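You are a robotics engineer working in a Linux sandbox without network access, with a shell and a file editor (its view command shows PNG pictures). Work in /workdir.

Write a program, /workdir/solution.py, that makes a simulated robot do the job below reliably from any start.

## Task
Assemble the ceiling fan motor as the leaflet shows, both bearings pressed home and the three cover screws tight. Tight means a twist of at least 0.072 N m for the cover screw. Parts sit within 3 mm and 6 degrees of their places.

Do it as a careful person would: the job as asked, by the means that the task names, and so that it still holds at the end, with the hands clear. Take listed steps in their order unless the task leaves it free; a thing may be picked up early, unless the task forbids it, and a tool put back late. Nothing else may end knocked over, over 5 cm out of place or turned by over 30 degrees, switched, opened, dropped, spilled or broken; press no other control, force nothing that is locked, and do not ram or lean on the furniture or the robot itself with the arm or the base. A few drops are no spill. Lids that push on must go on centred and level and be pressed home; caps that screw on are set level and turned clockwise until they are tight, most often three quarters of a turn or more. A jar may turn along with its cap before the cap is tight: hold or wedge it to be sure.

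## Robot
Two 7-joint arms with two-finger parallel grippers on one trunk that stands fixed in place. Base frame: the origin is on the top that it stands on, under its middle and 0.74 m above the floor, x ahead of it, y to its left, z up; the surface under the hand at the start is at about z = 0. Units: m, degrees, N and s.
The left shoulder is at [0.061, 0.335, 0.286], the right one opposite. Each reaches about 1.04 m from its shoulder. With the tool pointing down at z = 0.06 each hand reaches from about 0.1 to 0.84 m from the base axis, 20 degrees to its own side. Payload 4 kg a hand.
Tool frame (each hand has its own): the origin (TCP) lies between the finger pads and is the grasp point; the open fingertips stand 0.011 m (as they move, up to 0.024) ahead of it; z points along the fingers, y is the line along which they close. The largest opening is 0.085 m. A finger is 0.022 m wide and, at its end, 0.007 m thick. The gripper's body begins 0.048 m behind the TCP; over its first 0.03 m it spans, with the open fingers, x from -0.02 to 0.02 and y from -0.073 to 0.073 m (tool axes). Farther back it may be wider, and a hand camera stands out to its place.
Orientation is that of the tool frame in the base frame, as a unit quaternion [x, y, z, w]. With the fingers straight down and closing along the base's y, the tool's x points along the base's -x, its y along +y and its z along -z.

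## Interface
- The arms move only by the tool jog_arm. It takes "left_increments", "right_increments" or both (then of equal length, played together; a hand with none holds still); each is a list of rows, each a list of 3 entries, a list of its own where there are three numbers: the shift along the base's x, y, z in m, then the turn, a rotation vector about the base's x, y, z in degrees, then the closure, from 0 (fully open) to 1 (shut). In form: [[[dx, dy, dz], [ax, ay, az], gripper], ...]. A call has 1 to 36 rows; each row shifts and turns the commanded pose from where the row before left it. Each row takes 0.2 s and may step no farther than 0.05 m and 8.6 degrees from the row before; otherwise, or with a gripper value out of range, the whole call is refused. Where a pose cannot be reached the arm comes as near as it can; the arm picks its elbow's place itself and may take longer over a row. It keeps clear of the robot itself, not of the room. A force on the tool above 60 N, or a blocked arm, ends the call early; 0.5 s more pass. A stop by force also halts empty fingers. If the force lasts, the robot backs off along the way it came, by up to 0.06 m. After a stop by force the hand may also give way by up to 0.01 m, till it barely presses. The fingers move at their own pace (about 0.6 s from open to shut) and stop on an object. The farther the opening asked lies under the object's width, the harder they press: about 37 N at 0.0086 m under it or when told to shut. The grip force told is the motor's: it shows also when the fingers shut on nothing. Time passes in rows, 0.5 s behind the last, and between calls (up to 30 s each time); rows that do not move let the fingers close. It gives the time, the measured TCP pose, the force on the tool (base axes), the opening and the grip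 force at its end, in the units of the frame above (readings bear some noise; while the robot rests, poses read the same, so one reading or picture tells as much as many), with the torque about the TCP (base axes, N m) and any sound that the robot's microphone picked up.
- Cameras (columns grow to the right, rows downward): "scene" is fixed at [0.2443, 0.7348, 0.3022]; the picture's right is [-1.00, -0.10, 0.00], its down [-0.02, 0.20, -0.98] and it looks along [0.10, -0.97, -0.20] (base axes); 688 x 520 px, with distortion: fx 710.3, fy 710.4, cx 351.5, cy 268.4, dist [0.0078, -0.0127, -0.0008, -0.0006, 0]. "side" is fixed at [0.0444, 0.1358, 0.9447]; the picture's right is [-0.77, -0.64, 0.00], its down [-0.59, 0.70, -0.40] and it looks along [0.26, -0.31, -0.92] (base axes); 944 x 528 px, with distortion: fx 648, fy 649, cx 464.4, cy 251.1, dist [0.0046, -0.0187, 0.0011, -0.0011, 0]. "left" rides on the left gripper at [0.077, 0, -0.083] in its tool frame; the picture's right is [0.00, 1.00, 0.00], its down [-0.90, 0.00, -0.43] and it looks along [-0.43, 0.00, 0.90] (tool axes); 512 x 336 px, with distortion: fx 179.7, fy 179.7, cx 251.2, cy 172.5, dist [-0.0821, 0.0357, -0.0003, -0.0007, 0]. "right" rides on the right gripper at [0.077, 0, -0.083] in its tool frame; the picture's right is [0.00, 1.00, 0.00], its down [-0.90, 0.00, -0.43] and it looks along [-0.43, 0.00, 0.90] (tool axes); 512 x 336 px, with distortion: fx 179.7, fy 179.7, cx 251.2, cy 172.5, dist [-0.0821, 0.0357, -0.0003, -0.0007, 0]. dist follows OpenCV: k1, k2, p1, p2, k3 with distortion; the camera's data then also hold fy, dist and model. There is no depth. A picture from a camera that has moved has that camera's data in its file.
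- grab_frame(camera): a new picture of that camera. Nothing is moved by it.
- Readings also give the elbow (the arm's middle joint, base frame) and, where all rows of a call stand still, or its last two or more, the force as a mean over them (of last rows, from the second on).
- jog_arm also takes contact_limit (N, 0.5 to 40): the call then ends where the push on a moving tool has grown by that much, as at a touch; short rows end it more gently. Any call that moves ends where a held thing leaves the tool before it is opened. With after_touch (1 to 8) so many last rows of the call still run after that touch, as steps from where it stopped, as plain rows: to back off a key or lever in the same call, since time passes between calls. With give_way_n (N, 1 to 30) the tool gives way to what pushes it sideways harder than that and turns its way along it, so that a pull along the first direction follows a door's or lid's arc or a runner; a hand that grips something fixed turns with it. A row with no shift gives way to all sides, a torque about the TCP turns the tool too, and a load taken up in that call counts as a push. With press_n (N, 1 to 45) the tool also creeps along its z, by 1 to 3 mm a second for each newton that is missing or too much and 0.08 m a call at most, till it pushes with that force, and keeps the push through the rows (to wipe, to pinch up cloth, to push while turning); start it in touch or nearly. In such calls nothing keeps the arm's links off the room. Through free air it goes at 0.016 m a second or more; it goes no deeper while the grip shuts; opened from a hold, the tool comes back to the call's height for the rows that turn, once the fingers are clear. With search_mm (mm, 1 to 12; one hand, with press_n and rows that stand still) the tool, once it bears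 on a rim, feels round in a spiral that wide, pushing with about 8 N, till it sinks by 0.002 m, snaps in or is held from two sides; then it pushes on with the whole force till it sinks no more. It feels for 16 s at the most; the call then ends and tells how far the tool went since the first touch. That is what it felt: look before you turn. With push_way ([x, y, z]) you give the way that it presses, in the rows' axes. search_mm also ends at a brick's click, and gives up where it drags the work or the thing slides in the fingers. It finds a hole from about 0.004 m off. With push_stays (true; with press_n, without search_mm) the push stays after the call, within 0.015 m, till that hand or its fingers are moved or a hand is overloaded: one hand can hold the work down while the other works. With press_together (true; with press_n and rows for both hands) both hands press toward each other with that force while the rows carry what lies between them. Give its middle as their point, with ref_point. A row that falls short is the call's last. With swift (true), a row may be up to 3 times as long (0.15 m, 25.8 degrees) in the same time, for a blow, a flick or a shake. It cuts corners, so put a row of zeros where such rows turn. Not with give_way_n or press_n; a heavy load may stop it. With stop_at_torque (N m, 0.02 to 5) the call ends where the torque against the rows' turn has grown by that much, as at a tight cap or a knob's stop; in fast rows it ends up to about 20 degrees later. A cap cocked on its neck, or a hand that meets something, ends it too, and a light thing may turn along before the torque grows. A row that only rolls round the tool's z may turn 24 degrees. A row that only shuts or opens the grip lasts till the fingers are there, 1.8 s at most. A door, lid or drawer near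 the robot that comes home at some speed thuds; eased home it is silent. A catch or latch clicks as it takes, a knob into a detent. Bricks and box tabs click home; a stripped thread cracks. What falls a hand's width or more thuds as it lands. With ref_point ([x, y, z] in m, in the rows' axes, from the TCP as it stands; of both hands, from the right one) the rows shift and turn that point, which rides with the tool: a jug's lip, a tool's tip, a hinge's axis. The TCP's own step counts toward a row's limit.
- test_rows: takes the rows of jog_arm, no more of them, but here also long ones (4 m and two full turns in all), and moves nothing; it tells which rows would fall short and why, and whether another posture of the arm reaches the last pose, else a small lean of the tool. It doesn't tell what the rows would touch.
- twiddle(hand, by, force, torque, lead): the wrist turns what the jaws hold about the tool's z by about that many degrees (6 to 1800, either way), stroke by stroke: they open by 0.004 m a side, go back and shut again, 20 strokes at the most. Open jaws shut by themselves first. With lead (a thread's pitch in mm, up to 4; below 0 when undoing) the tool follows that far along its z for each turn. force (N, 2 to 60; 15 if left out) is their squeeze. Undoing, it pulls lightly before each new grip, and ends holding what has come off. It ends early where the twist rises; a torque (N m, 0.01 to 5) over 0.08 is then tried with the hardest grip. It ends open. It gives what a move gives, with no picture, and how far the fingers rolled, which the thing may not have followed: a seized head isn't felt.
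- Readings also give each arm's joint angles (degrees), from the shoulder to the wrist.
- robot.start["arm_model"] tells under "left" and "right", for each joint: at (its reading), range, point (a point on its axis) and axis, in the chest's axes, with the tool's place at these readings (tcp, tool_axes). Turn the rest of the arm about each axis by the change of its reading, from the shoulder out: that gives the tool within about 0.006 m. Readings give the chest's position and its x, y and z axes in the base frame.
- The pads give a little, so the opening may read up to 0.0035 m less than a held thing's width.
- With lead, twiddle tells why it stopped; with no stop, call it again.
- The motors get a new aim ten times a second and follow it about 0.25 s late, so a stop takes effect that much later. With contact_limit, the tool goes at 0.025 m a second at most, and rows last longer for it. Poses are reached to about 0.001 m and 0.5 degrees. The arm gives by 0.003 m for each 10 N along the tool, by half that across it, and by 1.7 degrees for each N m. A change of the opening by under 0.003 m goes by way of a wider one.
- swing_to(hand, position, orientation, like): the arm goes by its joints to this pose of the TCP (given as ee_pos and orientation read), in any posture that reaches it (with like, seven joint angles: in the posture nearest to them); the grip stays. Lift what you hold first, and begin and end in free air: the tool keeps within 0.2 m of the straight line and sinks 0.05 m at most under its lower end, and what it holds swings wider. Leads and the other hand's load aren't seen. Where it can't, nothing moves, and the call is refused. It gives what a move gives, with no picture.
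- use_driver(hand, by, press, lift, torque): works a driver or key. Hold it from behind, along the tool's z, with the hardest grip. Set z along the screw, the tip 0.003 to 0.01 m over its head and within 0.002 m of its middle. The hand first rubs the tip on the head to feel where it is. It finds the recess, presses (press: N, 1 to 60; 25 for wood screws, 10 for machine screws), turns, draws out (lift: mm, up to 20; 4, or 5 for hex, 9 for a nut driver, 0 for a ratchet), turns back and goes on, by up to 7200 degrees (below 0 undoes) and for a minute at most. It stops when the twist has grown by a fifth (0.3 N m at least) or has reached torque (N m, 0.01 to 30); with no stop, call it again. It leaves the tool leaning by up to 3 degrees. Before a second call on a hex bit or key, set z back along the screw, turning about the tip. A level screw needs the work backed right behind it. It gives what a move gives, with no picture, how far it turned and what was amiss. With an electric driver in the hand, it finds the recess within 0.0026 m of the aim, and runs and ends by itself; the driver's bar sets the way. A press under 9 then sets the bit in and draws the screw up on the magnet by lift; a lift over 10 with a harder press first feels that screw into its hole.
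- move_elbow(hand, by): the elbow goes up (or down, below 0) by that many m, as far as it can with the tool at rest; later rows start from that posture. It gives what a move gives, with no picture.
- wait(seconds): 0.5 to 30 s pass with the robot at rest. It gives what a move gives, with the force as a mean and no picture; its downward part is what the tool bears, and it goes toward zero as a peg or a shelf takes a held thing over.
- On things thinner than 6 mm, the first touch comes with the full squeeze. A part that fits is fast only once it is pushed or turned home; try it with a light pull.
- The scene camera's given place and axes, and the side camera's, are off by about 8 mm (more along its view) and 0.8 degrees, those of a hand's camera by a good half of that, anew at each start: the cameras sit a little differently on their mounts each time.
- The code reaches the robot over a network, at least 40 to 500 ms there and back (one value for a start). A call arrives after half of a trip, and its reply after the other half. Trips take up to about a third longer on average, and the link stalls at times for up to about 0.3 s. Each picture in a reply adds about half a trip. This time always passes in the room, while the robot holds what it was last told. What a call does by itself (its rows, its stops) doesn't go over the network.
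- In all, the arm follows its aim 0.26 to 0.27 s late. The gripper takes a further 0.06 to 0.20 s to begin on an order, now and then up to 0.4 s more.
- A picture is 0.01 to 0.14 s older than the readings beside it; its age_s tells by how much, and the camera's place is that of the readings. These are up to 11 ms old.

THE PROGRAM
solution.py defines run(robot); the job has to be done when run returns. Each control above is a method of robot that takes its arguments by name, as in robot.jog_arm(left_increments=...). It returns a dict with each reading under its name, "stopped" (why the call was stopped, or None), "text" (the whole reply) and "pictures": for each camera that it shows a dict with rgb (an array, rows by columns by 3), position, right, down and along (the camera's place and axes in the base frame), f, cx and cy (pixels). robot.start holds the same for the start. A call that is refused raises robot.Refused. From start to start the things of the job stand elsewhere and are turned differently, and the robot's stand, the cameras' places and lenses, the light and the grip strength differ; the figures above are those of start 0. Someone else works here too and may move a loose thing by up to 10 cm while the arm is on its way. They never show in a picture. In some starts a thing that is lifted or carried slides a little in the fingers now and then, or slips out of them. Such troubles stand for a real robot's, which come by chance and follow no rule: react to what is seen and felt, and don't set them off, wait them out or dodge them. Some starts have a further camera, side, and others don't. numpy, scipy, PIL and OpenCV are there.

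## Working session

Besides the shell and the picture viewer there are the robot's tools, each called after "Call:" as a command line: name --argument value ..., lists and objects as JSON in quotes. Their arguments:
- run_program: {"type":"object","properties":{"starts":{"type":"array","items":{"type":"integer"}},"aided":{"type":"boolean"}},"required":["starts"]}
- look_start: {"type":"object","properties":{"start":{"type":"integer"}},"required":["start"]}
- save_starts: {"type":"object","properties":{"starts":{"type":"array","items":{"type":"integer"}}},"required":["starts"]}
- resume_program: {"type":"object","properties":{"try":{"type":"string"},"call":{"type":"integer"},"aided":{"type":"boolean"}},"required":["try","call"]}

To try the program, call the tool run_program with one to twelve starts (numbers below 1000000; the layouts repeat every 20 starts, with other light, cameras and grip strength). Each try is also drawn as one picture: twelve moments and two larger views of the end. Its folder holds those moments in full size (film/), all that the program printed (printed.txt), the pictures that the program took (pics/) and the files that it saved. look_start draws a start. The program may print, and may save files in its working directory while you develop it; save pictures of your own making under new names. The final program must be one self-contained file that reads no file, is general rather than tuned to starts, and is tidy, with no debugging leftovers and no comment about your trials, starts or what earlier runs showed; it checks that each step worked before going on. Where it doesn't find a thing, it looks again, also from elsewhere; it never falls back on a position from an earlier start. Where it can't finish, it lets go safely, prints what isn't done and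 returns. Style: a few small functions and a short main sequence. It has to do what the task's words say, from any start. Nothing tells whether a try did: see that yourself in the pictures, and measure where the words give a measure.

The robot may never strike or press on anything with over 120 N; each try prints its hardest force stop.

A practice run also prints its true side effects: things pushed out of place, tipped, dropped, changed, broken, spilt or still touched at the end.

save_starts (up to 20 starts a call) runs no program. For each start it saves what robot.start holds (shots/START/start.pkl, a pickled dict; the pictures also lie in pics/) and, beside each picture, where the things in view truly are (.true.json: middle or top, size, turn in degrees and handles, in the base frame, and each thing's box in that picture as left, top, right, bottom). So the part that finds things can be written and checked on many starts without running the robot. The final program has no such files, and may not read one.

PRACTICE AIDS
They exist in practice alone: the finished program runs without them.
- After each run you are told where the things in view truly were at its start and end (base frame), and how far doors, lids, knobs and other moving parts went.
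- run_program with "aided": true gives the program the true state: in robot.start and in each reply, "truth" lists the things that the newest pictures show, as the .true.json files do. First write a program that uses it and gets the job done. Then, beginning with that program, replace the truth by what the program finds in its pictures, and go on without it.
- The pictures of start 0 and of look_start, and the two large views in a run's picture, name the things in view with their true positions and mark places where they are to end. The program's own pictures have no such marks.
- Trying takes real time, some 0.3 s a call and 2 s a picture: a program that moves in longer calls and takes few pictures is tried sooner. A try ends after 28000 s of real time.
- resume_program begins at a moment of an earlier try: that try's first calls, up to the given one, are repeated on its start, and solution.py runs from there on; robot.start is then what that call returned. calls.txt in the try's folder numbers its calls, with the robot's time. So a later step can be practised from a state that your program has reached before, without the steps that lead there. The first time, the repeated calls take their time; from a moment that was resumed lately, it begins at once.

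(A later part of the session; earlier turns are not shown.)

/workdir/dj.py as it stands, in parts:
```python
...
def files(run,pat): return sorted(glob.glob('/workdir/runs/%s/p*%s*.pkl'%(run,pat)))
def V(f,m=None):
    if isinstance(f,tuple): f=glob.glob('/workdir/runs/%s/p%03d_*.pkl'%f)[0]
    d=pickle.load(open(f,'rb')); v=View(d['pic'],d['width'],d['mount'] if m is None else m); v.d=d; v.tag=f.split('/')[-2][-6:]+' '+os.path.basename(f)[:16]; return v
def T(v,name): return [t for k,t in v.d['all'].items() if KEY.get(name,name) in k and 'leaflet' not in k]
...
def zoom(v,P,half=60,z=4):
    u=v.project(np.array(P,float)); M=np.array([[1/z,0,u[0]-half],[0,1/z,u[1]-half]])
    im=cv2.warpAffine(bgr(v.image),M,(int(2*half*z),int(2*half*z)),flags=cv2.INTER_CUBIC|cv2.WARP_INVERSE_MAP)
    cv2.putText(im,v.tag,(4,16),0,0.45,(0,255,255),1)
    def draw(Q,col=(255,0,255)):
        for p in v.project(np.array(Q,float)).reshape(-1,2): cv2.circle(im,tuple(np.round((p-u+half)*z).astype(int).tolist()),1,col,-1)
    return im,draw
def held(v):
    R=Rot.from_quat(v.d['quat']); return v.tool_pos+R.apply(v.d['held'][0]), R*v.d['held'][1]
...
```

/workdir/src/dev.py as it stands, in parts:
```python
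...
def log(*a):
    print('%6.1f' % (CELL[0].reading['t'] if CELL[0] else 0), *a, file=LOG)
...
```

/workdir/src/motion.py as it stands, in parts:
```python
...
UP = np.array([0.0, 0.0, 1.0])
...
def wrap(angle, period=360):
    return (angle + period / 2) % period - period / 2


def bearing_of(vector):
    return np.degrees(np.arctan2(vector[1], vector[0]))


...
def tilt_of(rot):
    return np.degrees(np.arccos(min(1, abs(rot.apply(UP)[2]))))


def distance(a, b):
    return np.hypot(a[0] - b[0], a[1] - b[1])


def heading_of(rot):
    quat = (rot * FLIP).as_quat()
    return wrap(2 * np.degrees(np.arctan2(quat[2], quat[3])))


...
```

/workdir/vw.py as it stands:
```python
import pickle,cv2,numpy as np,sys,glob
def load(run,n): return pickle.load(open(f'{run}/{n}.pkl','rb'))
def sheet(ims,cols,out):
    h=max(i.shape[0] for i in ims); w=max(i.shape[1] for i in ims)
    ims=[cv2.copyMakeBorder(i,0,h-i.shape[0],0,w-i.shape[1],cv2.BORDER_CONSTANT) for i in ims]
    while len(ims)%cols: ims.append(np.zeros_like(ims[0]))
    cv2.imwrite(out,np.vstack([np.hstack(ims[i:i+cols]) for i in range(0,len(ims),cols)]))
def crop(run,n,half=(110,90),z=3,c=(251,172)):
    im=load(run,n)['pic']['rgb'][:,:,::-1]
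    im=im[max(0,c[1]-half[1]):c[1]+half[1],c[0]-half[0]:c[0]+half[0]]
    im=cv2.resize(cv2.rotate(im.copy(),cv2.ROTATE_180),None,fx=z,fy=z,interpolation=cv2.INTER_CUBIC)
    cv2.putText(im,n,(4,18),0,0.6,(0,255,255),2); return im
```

View /workdir/v/a.png

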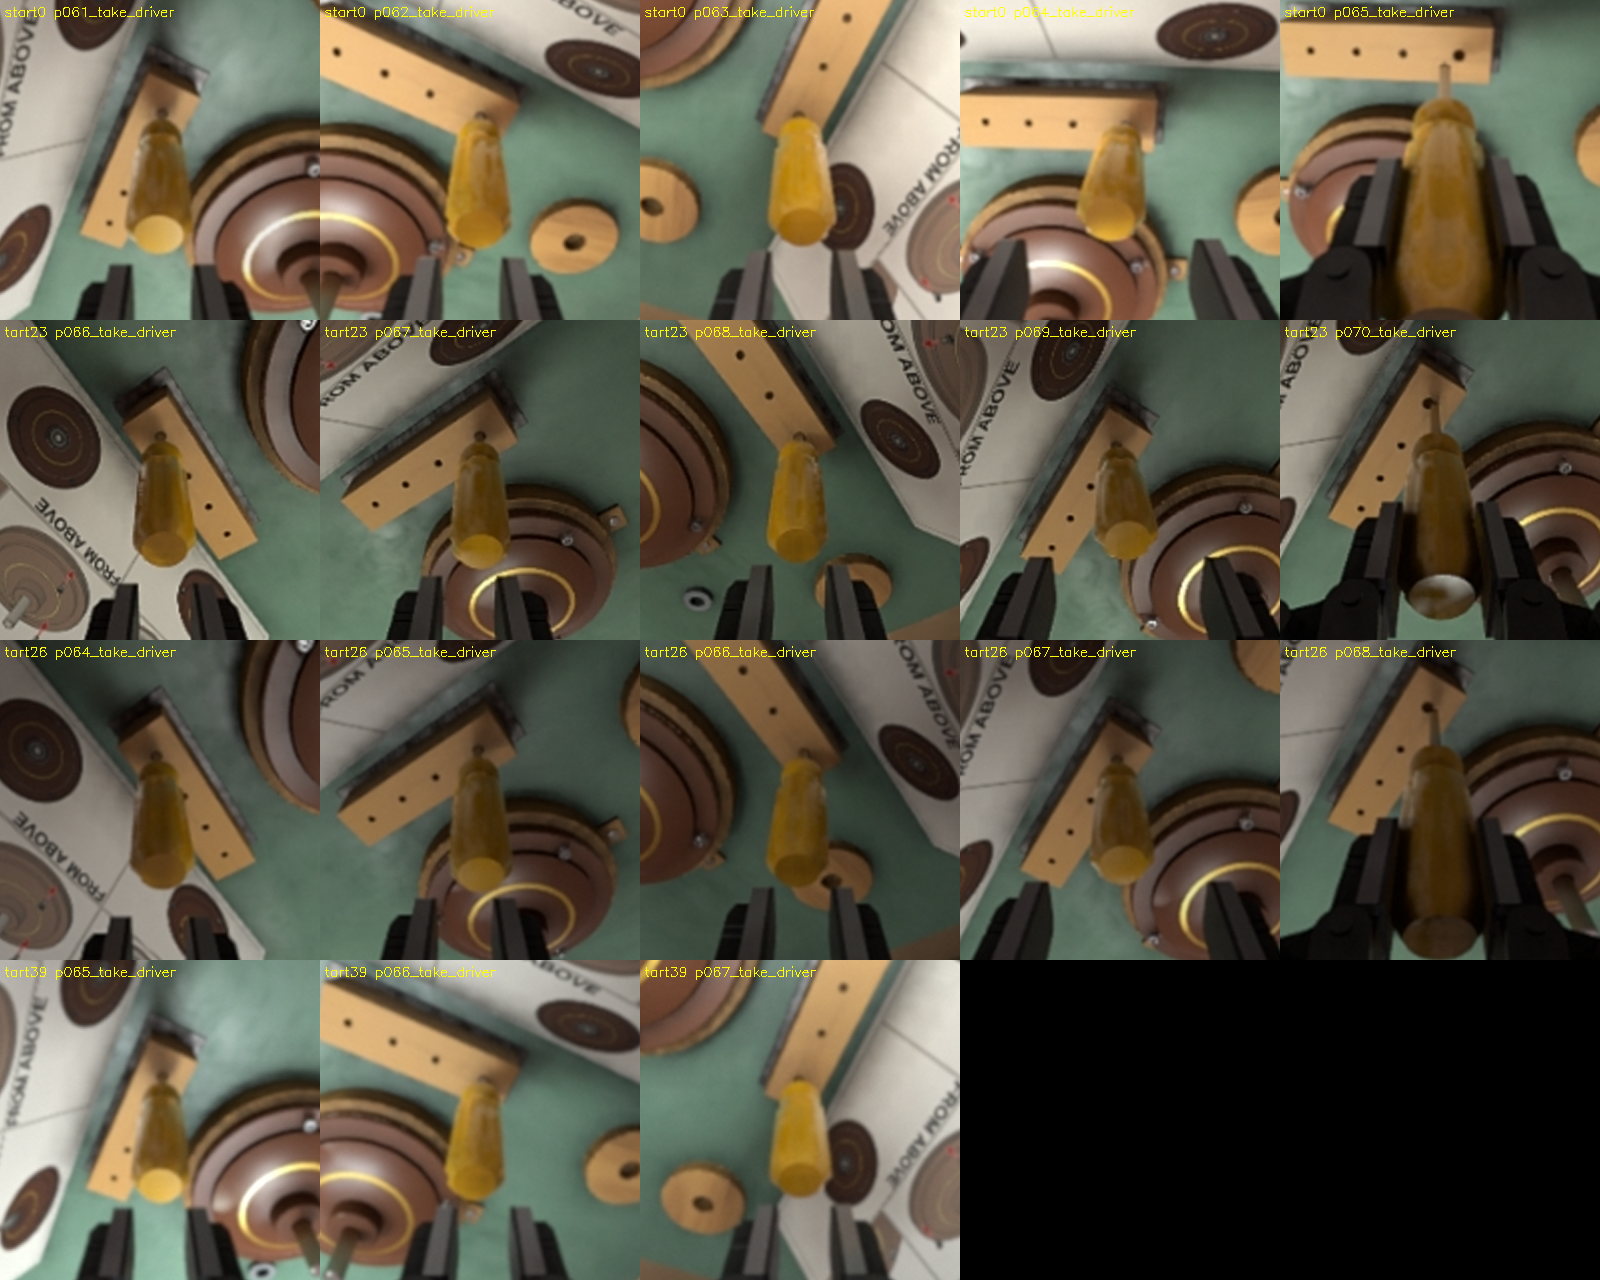

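```bash
cd /workdir; for s in 26 30 34 23 32; do echo "== $s"; grep -n -B7 -A14 "TROUBLE" runs/015_start$s/log.txt | grep -v "fit_circles \['measure\|inspect_find" | cut -c1-200 | head -24; done
```

```text
== 26
24- 125.6 #62 p016_pick_place_fit_black_bearing_run
25- 125.6 fit_circles ['pick'] shift [0.1 0.1 0. ] tilt 0.0 q 0.67
26- 141.0 #73 p017_look_in_hand_pick_place_fit_black_bearin
27- 141.0 fit_circles ['look_in_hand'] shift [ 0.3 -0.6 -0.2] tilt 0.2 q 0.62
28- 141.0 look_in_hand small black bearing held [-1.   0.1 28.1] [ 0.003  0.004 -1.   ] w 0.0317 err [ 0.3 -0.3 -0.5] tilt 0.2/1
29- 141.0 pick small black bearing hand roll -6 tilt 0
30- 141.0 #75 travel/carry/put_in  [0.3312, -0.1514, 0.1212] F [-0.1, -0.6, 0.4] w 0.0002 row 8: the held thing left the tool {'heard': 'thud'}
31: 144.5 put_in TROUBLE stopped in row 8 (right hand): the held thing left the tool; the commanded pose is now the measured one
34- 151.8 find small black bearing [ 0.3105 -0.1403  0.    ] err [0.5 0.7 0. ] tilt 0.0/0
35- 157.3 #85 p019_pick_place_fit_black_bearing_run
36- 157.3 fit_circles ['pick'] shift [-0.2 -0.4  0. ] tilt 0.0 q 0.62
37- 170.5 #94 p020_look_in_hand_pick_place_fit_black_bearin
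38- 170.5 fit_circles ['look_in_hand'] shift [ 0.2 -0.3  0.6] tilt 0.4 q 0.72
39- 170.5 look_in_hand small black bearing held [-0.1 -0.  26.7] [ 0.011  0.005 -1.   ] w 0.0317 err [-0.1  0.3  0.6] tilt 0.4/0
40- 170.5 pick small black bearing hand roll -37 tilt 0
41- 175.8 #98 p021_look_in_hand_put_in_place_fit_black_bear
42- 175.8 fit_circles ['look_in_hand'] shift [ 0.6 -0.1 -1.1] tilt 0.5 q 0.52
43- 175.8 look_in_hand small black bearing held [ 0.5  0.  27.7] [ 0.001  0.004 -1.   ] w 0.0317 err [1.1 0.  1.6] tilt 0.5/1
44- 185.1 aim miss [ 0.2  0.5 -0.9]
45- 185.1 #105 move/sink/sink contac=4 [0.5235, -0.2966, 0.038] F [-0.4, -0.4, 2.9] w 0.0317 row 9: touch {}
--
236- 794.8 fit_handle [ 0.654  -0.2372  0.004 ] err [-2.7 -4.4 -0.6] tilt 3.2/2
237- 801.2 #474 p067_take_driver_tighten_run
238- 818.9 #485 p068_take_driver_tighten_run
== 30
146- 464.1 fit_circles ['pick'] shift [ 0.1 -0.2  0. ] tilt 0.0 q 0.90
147- 464.1 hole_angle 114.63
148- 478.8 #301 p044_look_in_hand_pick_place_fit_upper_cover
149- 478.8 fit_circles ['look_in_hand'] shift [ 1.1 -1.5  0.7] tilt 0.1 q 0.77
150- 478.8 look_in_hand upper cover held [-0.3  0.2 50.5] [ 0.002  0.    -1.   ] w 0.0426 err [-0.8 -1.   0.6] tilt 0.1/0
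151- 478.8 pick upper cover hand roll -5 tilt 0
152- 478.8 #303 travel/carry/put_in  [0.4077, 0.0344, 0.21] F [1.0, -0.5, -0.4] w 0.0001 row 9: the held thing left the tool {'heard': 'thud'}
153: 482.3 put_in TROUBLE stopped in row 9 (right hand): the held thing left the tool; the commanded pose is now the measured one
156- 490.3 find upper cover [0.429  0.1265 0.    ] err [-0.  -0.5  0. ] tilt 0.0/0
157- 494.1 #313 p046_pick_place_fit_upper_cover_run
158- 494.1 fit_circles ['pick'] shift [-0.1 -0.6  0. ] tilt 0.0 q 0.87
159- 494.1 hole_angle 114.27
160- 508.8 #324 p047_look_in_hand_pick_place_fit_upper_cover
161- 508.8 fit_circles ['look_in_hand'] shift [ 0.9 -0.1  0.7] tilt 0.1 q 0.80
162- 508.8 look_in_hand upper cover held [ 0.1  0.2 50.3] [ 0.002  0.002 -1.   ] w 0.0424 err [ 0.  -0.8  0.4] tilt 0.1/0
163- 508.8 pick upper cover hand roll -6 tilt 0
164- 514.8 #328 p048_look_in_hand_put_in_place_fit_upper_cove
165- 514.8 fit_circles ['look_in_hand'] shift [-0.1  0.   0. ] tilt 0.1 q 0.84
166- 514.8 look_in_hand upper cover held [-0.   0.1 50.3] [ 0.004  0.004 -1.   ] w 0.0424 err [-0.2 -0.6  0.3] tilt 0.1/0
167- 519.2 aim miss [0.1 0.1 0.6]
--
231- 753.1 #482 p069_take_driver_tighten_run
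232- 753.1 take_driver held [  0.9  -0.  131.7] w 0.0259 err [-3.3 -0.9 -0.4] tilt 1.8/1
233- 758.3 #486 p070_drive_tighten_run
== 34
48- 163.3 find rotor ring [ 0.5075 -0.6318  0.    ] err [-0.5 -0.8  0. ] tilt 0.0/0
49- 166.3 #113 p022_pick_place_fit_ring_run
50- 166.3 fit_circles ['pick'] shift [-0.  -0.2  0. ] tilt 0.0 q 0.72
51- 178.0 #124 p023_look_in_hand_pick_place_fit_ring
52- 178.0 fit_circles ['look_in_hand'] shift [ 1.8 -1.6 -0.4] tilt 1.7 q 0.17
53: 178.0 look_in_hand TROUBLE the rotor ring has slid in the fingers
54: 178.0 pick TROUBLE the rotor ring has slid in the fingers
55- 179.4 #127 travel/carry/set_down  [0.5364, -0.5819, 0.0984] F [0.4, -1.4, 0.2] w 0.0 row 2: the held thing left the tool {}
56- 180.8 >>> FAILED stopped in row 2 (right hand): the held thing left the tool; the commanded pose is now the measured one
57- 180.8 >>> t 180.8 real 311
== 23
82- 242.5 fit_circles ['fit_stator'] shift [-0.  -0.1 -0.1] tilt 19.0 q 0.45
83- 242.5 find stator [ 0.7132 -0.362   0.0014] err [-0.9  0.1 -0.3] tilt 19.0/19
84- 246.7 #182 p030_pick_place_fit_stator_in_run
85- 246.7 fit_circles ['pick'] shift [0.  0.1 0. ] tilt 19.0 q 0.37
86- 258.1 #192 p031_look_in_hand_pick_place_fit_stator_in
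87- 258.1 fit_circles ['look_in_hand'] shift [-3.9  3.5 -0.7] tilt 17.8 q 0.07
88- 258.1 fit_circles ['look_in_hand'] shift [ 2.2 -0.3 -0.6] tilt 2.5 q 0.16
89: 258.1 look_in_hand TROUBLE the stator has slid in the fingers
90: 258.1 pick TROUBLE the stator has slid in the fingers
91- 260.9 #196 move/sink/sink contac=4 [0.691, -0.3461, 0.1245] F [-0.7, -0.1, -5.3] w 0.0147 row 18: touch {}
92- 265.2    sunk: foot [ 0.6896 -0.3461  0.0178] F [-0.7, -0.1, -5.3] T [0.0, -0.07, -0.03]
96- 281.9 fit_circles ['fit_stator'] shift [-1.4  0.4 -1.3] tilt 1.1 q 0.32
97- 281.9 fit_circles ['fit_stator'] shift [ 0.4 -0.   1.3] tilt 1.0 q 0.48
98- 281.9 fit_circles ['fit_stator'] shift [-0.2  0.1 -0.1] tilt 0.2 q 0.48
99- 281.9 find stator [ 0.6822 -0.3375 -0.0001] err [-0.7  0.3 -0.6] tilt 0.2/0
100- 285.6 #214 p035_pick_place_fit_stator_in_run
101- 285.6 fit_circles ['pick'] shift [-0.  -0.1  0. ] tilt 0.2 q 0.44
102- 297.8 #225 p036_look_in_hand_pick_place_fit_stator_in
103- 297.8 fit_circles ['look_in_hand'] shift [ 0.3 -0.5  0.7] tilt 1.3 q 0.34
104- 297.8 fit_circles ['look_in_hand'] shift [0.3 0.  0.5] tilt 1.4 q 0.33
--
237- 616.5 #469 p069_take_driver_tighten_run
238- 630.5 #480 p070_take_driver_tighten_run
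239- 630.5 take_driver held [  1.1   0.  131.2] w 0.0251 err [ 0.2  1.9 18.7] tilt 4.9/4
== 32
20- 101.9 #59 p015_note_small_part_survey_run
24- 104.3 find small black bearing [0.1878 0.0498 0.    ] err [0.8 0.8 0. ] tilt 0.0/0
25- 107.0 #67 p017_pick_place_fit_black_bearing_run
26- 107.0 fit_circles ['pick'] shift [0.1 0.1 0. ] tilt 0.0 q 0.74
27: 116.8 pick TROUBLE the fingers missed the small black bearing
30- 122.5 find small black bearing [ 0.2028 -0.0275  0.    ] err [0.8 1.5 0. ] tilt 0.0/0
31- 126.9 #85 p019_pick_place_fit_black_bearing_run
32- 126.9 fit_circles ['pick'] shift [-0.2 -0.8  0. ] tilt 0.0 q 0.70
33- 138.7 #96 p020_look_in_hand_pick_place_fit_black_bearin
34- 138.7 fit_circles ['look_in_hand'] shift [-0.7 -0.9 -0.2] tilt 0.1 q 0.64
35- 138.7 look_in_hand small black bearing held [-0.8 -0.2 29.1] [ 0.    -0.003 -1.   ] w 0.0318 err [ 0.7  1.1 -0.7] tilt 0.1/0
36- 138.7 pick small black bearing hand roll -49 tilt 0
37- 142.0 #100 p021_look_in_hand_put_in_place_fit_black_bear
38- 142.0 fit_circles ['look_in_hand'] shift [0.5 0.2 0.2] tilt 0.3 q 0.39
39- 142.0 look_in_hand small black bearing held [-0.3 -0.  28.8] [ 0.004 -0.002 -1.   ] w 0.0318 err [ 0.8  1.1 -0.7] tilt 0.3/1
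40- 149.5 aim miss [-0.3 -0.6 -0.3]
41- 151.9    sunk: foot [ 0.3613 -0.0791  0.0086] F [0.1, 0.0, 3.4] T [0.04, 0.01, 0.0]
--
226- 615.4 #453 p067_take_driver_tighten_run
227- 630.4 #464 p068_take_driver_tighten_run
228- 630.4 take_driver held [ -0.4  -0.  131.2] w 0.0261 err [-3.3 -1.4  1. ] tilt 8.8/7
229- 634.8 #468 p069_drive_tighten_run
230- 639.2 aim miss [ 0.7  0.5 -0.7]
231- 639.2 #474 tighten/run by=3600 press=10 lift=4 torque=0.13 [0.288, -0.0739, 0.1799] F [-1.1, -0.2, -0.9] w 0.0255  {'turned': 353.0}
```

```bash
cd /workdir; grep -h "^ *[0-9.]* find \(small black\|upper\|rotor\)" runs/015_start26/log.txt runs/015_start30/log.txt runs/015_start34/log.txt | cut -c1-150; sed -n 72,76p runs/015_start26/calls.txt | cut -c1-900; echo; sed -n 300,304p runs/015_start30/calls.txt | cut -c1-900; echo; ls runs/015_start30 | grep -v pkl; grep -l "left the tool" runs/*/log.txt runs/*/printed.txt
```

```text
 121.7 find small black bearing [ 0.2119 -0.1402  0.    ] err [-0.1  0.8  0. ] tilt 0.0/0
 151.8 find small black bearing [ 0.3105 -0.1403  0.    ] err [0.5 0.7 0. ] tilt 0.0/0
 225.6 find rotor ring [ 0.5178 -0.5914  0.    ] err [-0.2  0.6  0. ] tilt 0.0/0
 514.7 find upper cover [ 0.4092 -0.1377  0.    ] err [0.2 0.3 0. ] tilt 0.0/0
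 123.2 find small black bearing [0.2453 0.2438 0.    ] err [ 0.3 -0.2  0. ] tilt 0.0/0
 193.6 find rotor ring [ 0.2684 -0.2892  0.    ] err [-0.6 -0.2  0. ] tilt 0.0/0
 459.8 find upper cover [0.43   0.1289 0.    ] err [-1.  -0.1  0. ] tilt 0.0/0
 490.3 find upper cover [0.429  0.1265 0.    ] err [-0.  -0.5  0. ] tilt 0.0/0
 105.1 find small black bearing [ 0.3916 -0.4031  0.    ] err [-0.4 -1.1  0. ] tilt 0.0/0
 163.3 find rotor ring [ 0.5075 -0.6318  0.    ] err [-0.5 -0.8  0. ] tilt 0.0/0
72 141.0 s wait
73 141.4 s grab_frame
74 142.1 s test_rows
75 144.5 s jog_arm
76 146.4 s jog_arm

300 478.8 s wait
301 479.1 s grab_frame
302 479.7 s test_rows
303 482.3 s jog_arm
304 484.4 s jog_arm

calls.txt
film
film.png
log.txt
pics
printed.txt
solution.py
runs/015_start26/log.txt
runs/015_start30/log.txt
runs/015_start34/log.txt
runs/015_start26/printed.txt
runs/015_start30/printed.txt
runs/015_start34/printed.txt
```

```bash
cd /workdir; python dj.py 3 015_start34:21,22,23 015_start23:30,31 015_start22:17,18 015_start39:17,18
```

```text
(no output)
```

View /workdir/v/a.png

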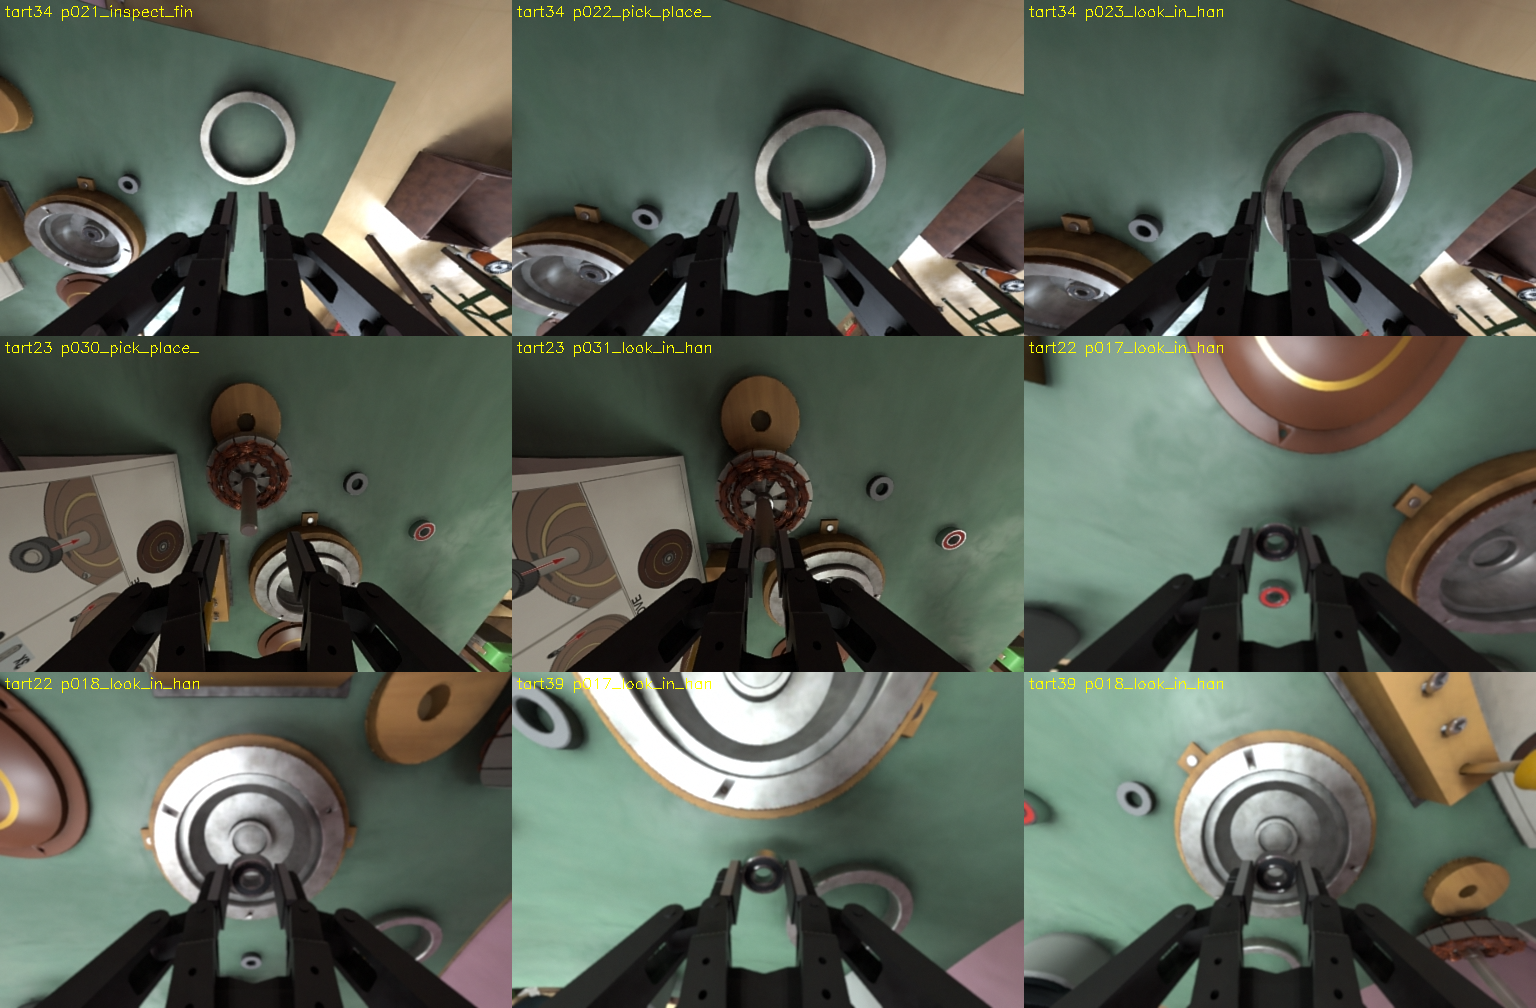

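```bash
cd /workdir; cat > t15.py <<'EOF'
from dj import *
ims=[]
for s in (0,37,38):
    fs=[f for f in files('015_start%d'%s,'') if any(k in f for k in ('take_driver','drive_','put_driver'))][4:]
    for f in fs[:5]:
        v=V(f); t=T(v,'screwdriver')[0]; p,r=held(v)
        im,draw=zoom(v,p+r.apply(UP)*0.02,half=32,z=5); draw([p]); ims.append(im)
        print(v.tag, 'held',np.round(1000*v.d['held'][0],1), 'true centre in tool',np.round(1000*v.tool_rot.inv().apply(np.array(t['centre'])-v.tool_pos),1), 'tilt',t['tilt'],'hand tilt %.1f'%tilt_of(v.tool_rot), t['foot_top_z'], 'yaw', t['yaw'], 'head %.0f'%heading_of(v.tool_rot))
    while len(ims)%5: ims.append(np.zeros_like(ims[0]))
sheet(ims,5,'v/a.png')
EOF
python t15.py; for s in 37 38; do awk '/take_driver held/{f=1} f' runs/015_start$s/log.txt | cut -c1-200; done
```

```text
start0 p065_take_driver held [  0.4  -0.  131. ] true centre in tool [ 3.5  0.4 51.8] tilt 3 hand tilt 4.0 [0.058, 0.217] yaw -90.0 head 1
start0 p066_drive_tight held [  0.4  -0.  131. ] true centre in tool [ 2.8  0.3 51.2] tilt 2 hand tilt 1.0 [0.066, 0.224] yaw -45.0 head 46
start0 p067_drive_tight held [  1.    0.2 131. ] true centre in tool [ 2.4  0.9 51.8] tilt 1 hand tilt 1.0 [0.066, 0.224] yaw -60.0 head 31
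start0 p068_drive_tight held [ -0.5  -0.3 131. ] true centre in tool [ 1.5  0.4 52.6] tilt 2 hand tilt 0.8 [0.064, 0.222] yaw -45.0 head 46
start0 p069_put_driver_ held [ -6.2  -0.2 130.7] true centre in tool [ 0.6  0.4 52.9] tilt 5 hand tilt 0.9 [0.062, 0.221] yaw -91.0 head 1
tart37 p065_take_driver held [  1.    0.  131.7] true centre in tool [ 1.8  0.2 52.6] tilt 4 hand tilt 4.5 [0.059, 0.218] yaw -45.0 head -13
tart37 p066_drive_tight held [  1.    0.  131.7] true centre in tool [ 1.9 -0.  52.5] tilt 2 hand tilt 1.1 [0.066, 0.224] yaw -30.0 head 3
tart37 p067_drive_tight held [ -3.9   1.2 131.5] true centre in tool [-0.9  0.2 52.9] tilt 3 hand tilt 1.1 [0.062, 0.221] yaw -39.0 head 2
tart38 p065_take_driver held [ -1.1  -0.  130.7] true centre in tool [ 3.9  0.1 53.3] tilt 7 hand tilt 7.6 [0.056, 0.215] yaw -89.0 head -0
tart38 p066_drive_tight held [ -1.1  -0.  130.7] true centre in tool [ 3.1  0.9 52.7] tilt 3 hand tilt 1.3 [0.063, 0.221] yaw -60.0 head 29
 761.1 take_driver held [  1.    0.  131.7] w 0.0261 err [-1.   1.7 -0.7] tilt 5.6/4
 766.3 #468 p066_drive_tighten_run
 770.0 aim miss [ 0.1 -0.3  0.1]
 770.0 #472 tighten/run by=3600 press=10 lift=4 torque=0.13 [0.4699, -0.351, 0.1825] F [-0.1, 0.5, -0.9] w 0.0261  {'turned': 746.0}
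 829.1 #473 tighten/run by=3600 press=10 lift=4 torque=0.13 [0.4681, -0.3511, 0.1805] F [0.1, -0.1, -1.4] w 0.0261  {'turned': 818.0}
 876.9 #474 tighten/run by=3600 press=10 lift=4 torque=0.13 [0.4702, -0.3519, 0.1744] F [-0.2, -0.3, 1.3] w 0.0258 the twist has grown {'turned': 656.0}
 920.3 drive held [ -3.9   1.2 131.5] err [-0.3 -1.2  0. ] tilt 0.0/0
 923.8 #479 p067_drive_tighten_run
 929.9 aim miss [-0.5 -0.5 -0.3]
 929.9 #485 tighten/run by=3600 press=10 lift=4 torque=0.13 [0.5923, -0.3206, 0.1818] F [0.6, 0.8, -0.2] w 0.0253  {'turned': 656.0}
 988.0 #486 tighten/run by=3600 press=10 lift=4 torque=0.13 [0.5934, -0.3201, 0.1801] F [-0.2, 0.4, -0.4] w 0.0253  {'turned': 819.0}
1035.5 #487 tighten/run by=3600 press=10 lift=4 torque=0.13 [0.5946, -0.3196, 0.1816] F [0.3, -0.1, 1.1] w 0.0253 the bit has found no recess {'turned': 473.0}
1099.8 drive TROUBLE a screw does not come tight: the bit has found no recess
1099.8 >>> FAILED a screw does not come tight: the bit has found no recess
1099.8 >>> t 1099.8 real 2127
 801.7 take_driver held [ -1.1  -0.  130.7] w 0.0259 err [-4.7 -1.7  1. ] tilt 8.9/7
 807.8 #456 p066_drive_tighten_run
 814.6 aim miss [-1.   0.4 -0.3]
 814.6 #462 tighten/run by=3600 press=10 lift=4 torque=0.13 [0.2859, -0.117, 0.1787] F [0.0, -1.2, -0.8] w 0.0259  {'turned': 766.0}
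 877.8 #463 tighten/run by=3600 press=10 lift=4 torque=0.13 [0.2856, -0.1139, 0.1793] F [-0.7, 1.0, -0.2] w 0.0259  {'turned': 818.0}
 933.3 #464 tighten/run by=3600 press=10 lift=4 torque=0.13 [0.286, -0.1098, 0.1804] F [-0.4, -0.5, -0.7] w 0.0259  {'turned': 818.0}
 991.5 #465 tighten/run by=3600 press=10 lift=4 torque=0.13 [0.2851, -0.105, 0.1794] F [0.2, 0.1, -0.3] w 0.0259  {'turned': 816.0}
1046.6 #466 tighten/run by=3600 press=10 lift=4 torque=0.13 [0.2846, -0.1013, 0.1798] F [-1.0, -0.5, 0.3] w 0.0259  {'turned': 817.0}
1103.5 #467 tighten/run by=3600 press=10 lift=4 torque=0.13 [0.281, -0.099, 0.1726] F [0.9, 0.5, -1.0] w 0.0259 the bit has slid off the head {'turned': 136.0}
1119.0 drive TROUBLE a screw does not come tight: the bit has slid off the head
1119.0 >>> FAILED a screw does not come tight: the bit has slid off the head
1119.0 >>> t 1119.0 real 2076
```

View /workdir/v/a.png

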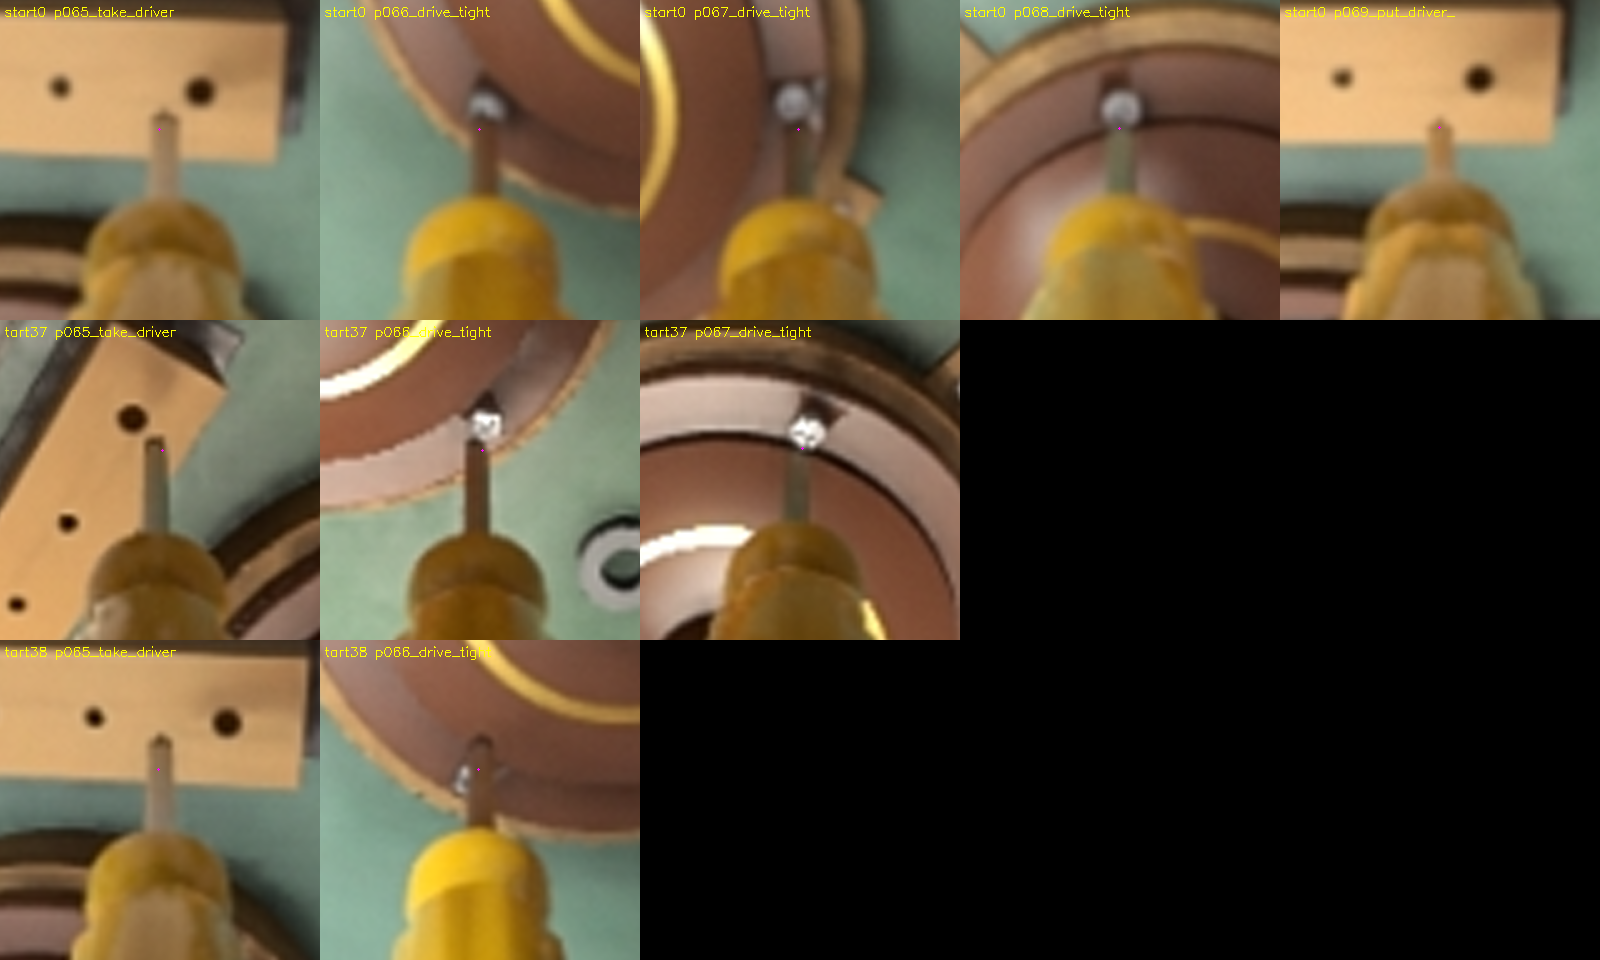

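```bash
cd /workdir; cat > rv.py <<'EOF'
import sys,glob,re
run=sys.argv[1]
short={'small black bearing':'BLK','rotor ring':'RNG','stator':'STA','large red bearing':'RED','upper cover':'UPP','dust seal':'SEAL','screw':'scr','screwdriver':'DRV'}
for d in sorted(glob.glob('runs/%s_*'%run),key=lambda s:int(s.split('start')[1])):
    out=[]; q=[]; n=0; snd=[]
    for l in open(d+'/log.txt'):
        m=re.search(r"fit_circles \['look_in_hand'\].* q ([\d.]+)",l)
        if m: q.append(m.group(1)[1:])
        if 'search=' in l: n+=1
        m=re.search(r"'heard': '([^']*)'",l)
        if m: out.append('<%s>'%m.group(1))
        m=re.search(r"^ *[\d.]+ insert (.*) foot-target \[(.*)\] z",l)
        if m: out.append('%s q%s s%d (%s)'%(short[m.group(1)],'/'.join(q),n,','.join(m.group(2).split()))); q=[]; n=0
        m=re.search(r"press excess (\S+)",l)
        if m: out.append('p%.1f'%(1000*float(m.group(1))))
        m=re.search(r"view_holes .* off (\S+)",l)
        if m: out.append('holes %s'%m.group(1))
        if 'TROUBLE' in l and 'look_in' not in l: out.append('!!')
    print(d.split('start')[1], ' '.join(out))
EOF
python rv.py 015; grep -h "=====" runs/015_start38/log.txt; sed -n 1,22p runs/015_start38/log.txt | cut -c1-120
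```

```text
0 BLK q.50/.35 s0 (0.7,0.2) <snap> p0.1 RNG q.76/.59 s0 (-0.3,-0.) p0.0 p-0.2 p0.0 STA q.43/.42/.41/.41 s1 (-1.2,0.6) p-0.1 <snap> RED q.79/.63 s0 (1.1,-0.4) p-0.2 UPP q.85/.82 s0 (0.8,0.) p-0.2 holes -0.13 scr q s0 (-0.3,-0.7) scr q s0 (0.5,0.) scr q s0 (0.3,-0.2) DRV q s1 (-14.6,-1.2) SEAL q.50/.56 s1 (-0.9,-2.3) p0.1
22 !! !! !!
23 BLK q.66/.52 s0 (0.3,0.) <snap> p-0.2 RNG q.75/.59 s0 (-0.9,-0.1) p-0.1 p-0.2 p-0.2 !! STA q.07/.16/.34/.33/.33/.32 s0 (0.2,0.) p-0.3 <snap> RED q.77/.85 s0 (0.2,-0.4) <pop> <snap> p-0.4 UPP q.94/.85 s0 (0.,-0.7) p0.0 holes 0.20 scr q s0 (-0.3,-0.2) scr q s0 (1.2,0.2) scr q s1 (-0.5,1.9) !!
24 BLK q.41/.31 s0 (0.8,0.4) <snap> p0.2 RNG q.82/.67 s0 (-0.,-0.4) p0.1 p0.0 p-0.1 STA q.12/.32/.43/.43 s0 (-1.,0.4) p-0.1 <snap> RED q.69/.72 s0 (0.3,0.3) p-0.0 UPP q.84/.79 s1 (-0.1,-2.6) p-0.2 holes -2.83 scr q s0 (0.6,-0.7) scr q s0 (0.3,-0.1) scr q s0 (0.9,0.4) !!
26 <thud> !! BLK q.62/.72/.52 s0 (0.7,0.4) <snap> p-0.0 RNG q.68/.45 s0 (-0.2,0.3) p-0.3 p-0.2 p-0.1 STA q.10/.25/.26/.27 s1 (0.3,1.) p-0.2 RED q.85/.62 s0 (-0.4,-0.3) <snap, pop> <snap> p-0.2 UPP q.84/.82 s1 (-3.7,-1.5) p-0.2 holes -1.83 scr q s0 (-0.2,0.1) scr q s0 (0.4,-0.) scr q s1 (-4.,-1.2) !!
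27 BLK q.47/.34 s0 (0.4,0.) <snap> p0.1 RNG q.77/.67 s0 (-0.7,-0.2) p-0.3 p-0.2 p0.0 STA q.38/.39/.38/.37 s0 (-0.2,-0.2) p-0.3 <snap> RED q.76/.74 s0 (0.2,-0.1) p-0.2 UPP q.84/.85 s0 (-0.5,-0.5) p-0.2 holes 0.00 !!
30 BLK q.35/.26 s0 (-0.2,0.8) <snap> p0.1 RNG q.83/.55 s0 (-0.1,0.4) p-0.2 p0.0 p-0.3 STA q.14/.31/.40/.41 s0 (0.4,-0.2) p-0.3 <snap> RED q.93/.75 s0 (0.7,-0.5) <pop> <snap> p-0.0 <thud> !! UPP q.77/.80/.84 s0 (0.7,-0.4) p-0.2 holes -0.07 scr q s0 (-1.5,0.2) scr q s0 (-0.1,-0.8) scr q s0 (0.9,-0.5) !!
32 !! BLK q.64/.39 s0 (0.5,0.2) <snap> p-0.0 RNG q.89/.66 s0 (0.5,0.4) p-0.4 p-0.2 p-0.1 STA q.07/.56/.52/.52 s0 (-0.1,0.3) p-0.2 <snap> RED q.94/.79 s0 (0.7,-0.6) <pop> <snap> p-0.1 UPP q.88/.80 s0 (0.1,-0.7) p0.0 holes 0.60 scr q s1 (-0.3,-1.4) scr q s0 (-0.1,-1.) scr q s0 (-0.3,-0.2) !!
34 BLK q.80/.50 s0 (0.1,0.4) <snap> p-0.0 !!
37 BLK q.80/.50 s1 (-0.1,-2.5) <snap> p0.2 RNG q.81/.66 s0 (0.3,-0.1) p0.0 p-0.1 p0.0 STA q.37/.37/.33/.32 s1 (1.4,0.8) p-0.1 <snap> RED q.85/.93 s0 (-0.7,-0.5) <pop> p-0.1 <snap> UPP q.97/.90 s1 (-1.2,-2.6) p0.0 holes -1.00 scr q s0 (0.2,-0.) scr q s0 (0.8,-0.1) scr q s0 (0.7,1.6) !!
38 BLK q.74/.32 s0 (-0.7,0.4) <snap> p0.1 RNG q.72/.68 s0 (0.5,-0.3) p-0.2 p-0.2 p-0.2 STA q.46/.46/.48/.48 s1 (1.,0.6) p-0.1 <snap> RED q.96/.75 s0 (-0.3,-0.1) p-0.3 UPP q.87/.91 s0 (-0.2,0.3) p-0.4 holes 0.43 scr q s1 (-0.7,-0.4) scr q s1 (1.6,-1.9) scr q s0 (0.3,0.) !!
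39 !! BLK q.38/.24/.41/.25 s0 (-0.2,-0.2) <snap> p-0.1 RNG q.57/.52 s0 (-0.3,0.1) p0.0 p-0.3 p-0.3 STA q.13/.27/.28/.27 s1 (2.5,1.9) p-0.1 <snap> RED q.85/.73 s0 (0.,-0.4) <pop> <snap> p-0.2 UPP q.76/.75 s0 (0.2,-0.8) p-0.1 holes -0.37 scr q s0 (-0.5,0.1) scr q s1 (-4.,-3.8) scr q s2 (5.2,-1.8) !! !!
 185.3 ===== fit_black_bearing done; call 95 real 289
 289.6 ===== fit_ring done; call 163 real 436
 396.0 ===== fit_stator_in done; call 216 real 590
 486.1 ===== fit_red_bearing done; call 268 real 707
 573.1 ===== fit_upper_cover done; call 319 real 828
 744.9 ===== fit_screws done; call 421 real 1161
  19.1 #6 p001_overview_survey_run
  24.4 #9 p002_overview_survey_run
  30.0 #12 p003_overview_survey_run
  36.7 #15 p004_overview_survey_run
  54.4 #19 p005_overview_survey_run
  68.7 #23 p006_calibrate_survey_run
  73.9 #27 p007_calibrate_survey_run
  80.5 #31 p008_calibrate_survey_run
  84.8 #35 p009_calibrate_survey_run
  90.4 #39 p010_calibrate_survey_run
  95.8 #43 p011_calibrate_survey_run
  95.8 fit_circles ['calibrate'] shift [1.3 1.5 0. ] tilt 0.0 q 0.75
  95.8 fit_circles ['calibrate'] shift [0. 0. 0.] tilt 0.0 q 0.80
  95.8 calibrate err [0.2 0.4 0. ] tilt 0.0/0 mount [ 0.3 -2.7  4.5] [-0.17  0.37 -0.11]
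 112.9 #47 p012_note_small_part_survey_run
 112.9 fit_circles ['measure'] shift [0.  0.6 0. ] tilt 0.0 q 1.00
 120.1 #51 p013_note_small_part_survey_run
 120.1 fit_circles ['measure'] shift [0.3 0.5 0. ] tilt 0.0 q 0.70
 124.8 #55 p014_note_small_part_survey_run
 124.8 fit_circles ['measure'] shift [-0.1  1.   0. ] tilt 0.0 q 0.94
 129.1 #59 p015_inspect_find_pick
 129.1 fit_circles ['measure'] shift [0.1 0.2 0. ] tilt 0.0 q 0.75
```

```bash
cd /workdir; cat > t16.py <<'EOF'
from dj import *
ims=[]
for s in (0,23,24,26,30,32,37,38,39):
    f=files('015_start%d'%s,'view_motor_tighten')[-1]; v=V(f)
    lo=T(v,'lower')[0]; up=T(v,'upper')[0]; c=np.array(lo['centre'])
    print(s,'lower',lo['centre'],lo['yaw'],'upper',np.round(1000*(np.array(up['centre'])-c)),up['yaw'],'kit %.1f'%v.d['kit'], [(round(1000*distance(t['centre'],c),1), round(wrap(bearing_of(np.array(t['centre'])-c)-lo['yaw']-90,120),1), t['centre'][2], t['tilt']) for t in T(v,'screw')])
    if s in (24,26,32,39):
        for f in files('015_start%d'%s,'set_screw'):
            v=V(f); p=v.tool_pos+v.tool_rot.apply([0,0,0.035]); im,draw=zoom(v,p,half=33,z=4); ims.append(im)
sheet(ims,6,'v/a.png')
EOF
python t16.py; awk '/fit_upper_cover done/{f=1} f' runs/015_start39/log.txt | grep -v " p0" | cut -c1-260 | sed -n 12,40p
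```

```text
0 lower [0.359, -0.079, 0.018] -90.0 upper [ 0.  0. 39.] -90.0 kit 0.9 [(np.float64(74.0), np.float64(-60.0), 0.043, 0), (np.float64(73.9), np.float64(-60.0), 0.043, 0), (np.float64(74.4), np.float64(59.3), 0.043, 0)]
23 lower [0.524, -0.295, 0.018] -44.0 upper [ 0. -1. 39.] 76.0 kit 47.4 [(np.float64(75.0), np.float64(-59.9), 0.043, 0), (np.float64(73.2), np.float64(59.8), 0.043, 0), (np.float64(74.0), np.float64(-59.5), 0.043, 0)]
24 lower [0.359, -0.081, 0.018] -90.0 upper [ 0. -1. 39.] -92.0 kit 0.9 [(np.float64(74.0), np.float64(59.2), 0.043, 6), (np.float64(74.2), np.float64(57.3), 0.044, 0), (np.float64(74.3), np.float64(56.5), 0.044, 0)]
26 lower [0.523, -0.296, 0.018] -43.0 upper [ 0. -1. 39.] -163.0 kit 47.4 [(np.float64(75.7), np.float64(-59.3), 0.043, 26), (np.float64(73.8), np.float64(-59.5), 0.043, 0), (np.float64(74.3), np.float64(-59.8), 0.043, 0)]
30 lower [0.36, -0.08, 0.018] -90.0 upper [ 1.  1. 39.] 30.0 kit 0.9 [(np.float64(74.0), np.float64(-60.0), 0.043, 0), (np.float64(73.6), np.float64(-58.9), 0.043, 0), (np.float64(74.8), np.float64(-59.6), 0.043, 0)]
32 lower [0.36, -0.08, 0.018] -89.0 upper [ 1. -1. 39.] 150.0 kit 0.9 [(np.float64(74.0), np.float64(59.8), 0.043, 0), (np.float64(74.4), np.float64(59.7), 0.043, 0), (np.float64(73.9), np.float64(59.0), 0.043, 0)]
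37 lower [0.524, -0.298, 0.018] -46.0 upper [-1.  0. 39.] -46.0 kit 47.4 [(np.float64(74.3), np.float64(59.4), 0.043, 0), (np.float64(73.8), np.float64(-59.7), 0.043, 0), (np.float64(74.2), np.float64(-60.0), 0.043, 0)]
38 lower [0.361, -0.129, 0.018] -90.0 upper [ 1. -1. 39.] 30.0 kit -0.1 [(np.float64(74.0), np.float64(-60.0), 0.043, 0), (np.float64(74.8), np.float64(59.6), 0.043, 0), (np.float64(73.9), np.float64(60.0), 0.043, 0)]
39 lower [0.361, -0.08, 0.018] -94.0 upper [ 0.  0. 39.] -95.0 kit 0.2 [(np.float64(74.2), np.float64(59.4), 0.043, 0), (np.float64(73.3), np.float64(59.9), 0.043, 3), (np.float64(74.9), np.float64(59.9), 0.043, 0)]
 579.3    sunk: foot [ 0.2838 -0.0795  0.0372] F [-0.6, -0.2, 0.3] T [0.01, -0.01, -0.02]
 579.3 insert screw foot-target [-0.5  0.1] z 0.0372
 583.6 set_screw err [-0.7  0.4  0. ] tilt 0.0/0
 589.2 fit_circles ['find_screw'] shift [-0.1  0.2  0. ] tilt 0.0 q 0.98
 589.2 find_screw [ 0.5051 -0.0652  0.033 ] err [ 0.1 -0.2  0. ] tilt 0.0/0
 602.8 take_screw held [ 7.7 -0.  34.9] w 0.0091
 609.2 fit_circles ['set_screw'] shift [-0.6  0.2  0. ] tilt 0.0 q 0.19
 616.0 aim miss [ 0.6 -0.9 -0.1]
 616.0 #420 move/sink/sink contac=4 [0.3968, -0.1467, 0.0775] F [0.1, -0.3, 0.6] w 0.0087 row 4: touch {}
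 617.6    sunk: foot [ 0.395  -0.145   0.0417] F [0.1, -0.3, 0.6] T [-0.02, 0.01, -0.04]
 617.6 #421 rest/insert/set_screw press_=10 search=4 [0.3925, -0.1515, 0.0715] F [0.8, -7.7, 8.7] w 0.0087  {'the right tool went since the first touch': [-0.0043, -0.0047, -0.0061]}
 635.0 #422 move/sink/sink contac=4 [0.3925, -0.1514, 0.0715] F [0.5, -1.1, 1.3] w 0.0087 row 2: touch {}
 636.3    sunk: foot [ 0.3907 -0.149   0.0357] F [0.5, -1.1, 1.3] T [0.01, 0.01, 0.01]
 636.3 insert screw foot-target [-4.  -3.8] z 0.0357
 640.9 set_screw err [3.7 2.8 0. ] tilt 0.0/0
 647.6 fit_circles ['find_screw'] shift [-0.3 -0.   0. ] tilt 0.0 q 0.63
 647.6 find_screw [ 0.5043 -0.0957  0.033 ] err [-0.7 -0.7  0. ] tilt 0.0/0
 667.2 take_screw held [ 8.7 -0.  34.9] w 0.0089
 670.9 fit_circles ['set_screw'] shift [ 0.2 -0.5  0. ] tilt 0.0 q 0.18
 678.8 aim miss [ 0.  -0.3  0.2]
 678.8 #454 move/sink/sink contac=4 [0.3974, -0.016, 0.0784] F [-0.6, 0.6, 1.0] w 0.0089 row 5: touch {}
 680.6    sunk: foot [ 0.3964 -0.0168  0.0426] F [-0.6, 0.6, 1.0] T [-0.02, 0.02, -0.01]
 680.6 #455 rest/insert/set_screw press_=10 search=4 [0.3983, -0.0174, 0.0783] F [-0.7, 1.7, 6.7] w 0.0089  {'the right tool went since the first touch': [0.0007, -0.0012, -0.0002]}
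 698.0 #456 move/sink/sink contac=4 [0.3982, -0.0185, 0.0783] F [0.8, 0.1, 0.5] w 0.0089 row 3: touch {}
 699.3    sunk: foot [ 0.3973 -0.019   0.0425] F [0.8, 0.1, 0.5] T [-0.01, -0.01, -0.01]
 699.3 #457 rest/insert/set_screw press_=10 search=4 [0.404, -0.017, 0.0723] F [1.8, -1.5, 0.7] w 0.0089 row 3: it sank and bears again, or is held from two sides {'the right tool went since the first touch': [0.0055, 0.0015, -0.0058]}
 715.8 #458 move/sink/sink contac=4 [0.4039, -0.017, 0.0722] F [0.9, -0.9, -0.3] w 0.0089 row 3: touch {}
 717.3    sunk: foot [ 0.4016 -0.0184  0.0364] F [0.9, -0.9, -0.3] T [-0.01, -0.02, -0.01]
 717.3 insert screw foot-target [ 5.2 -1.8] z 0.0364
```

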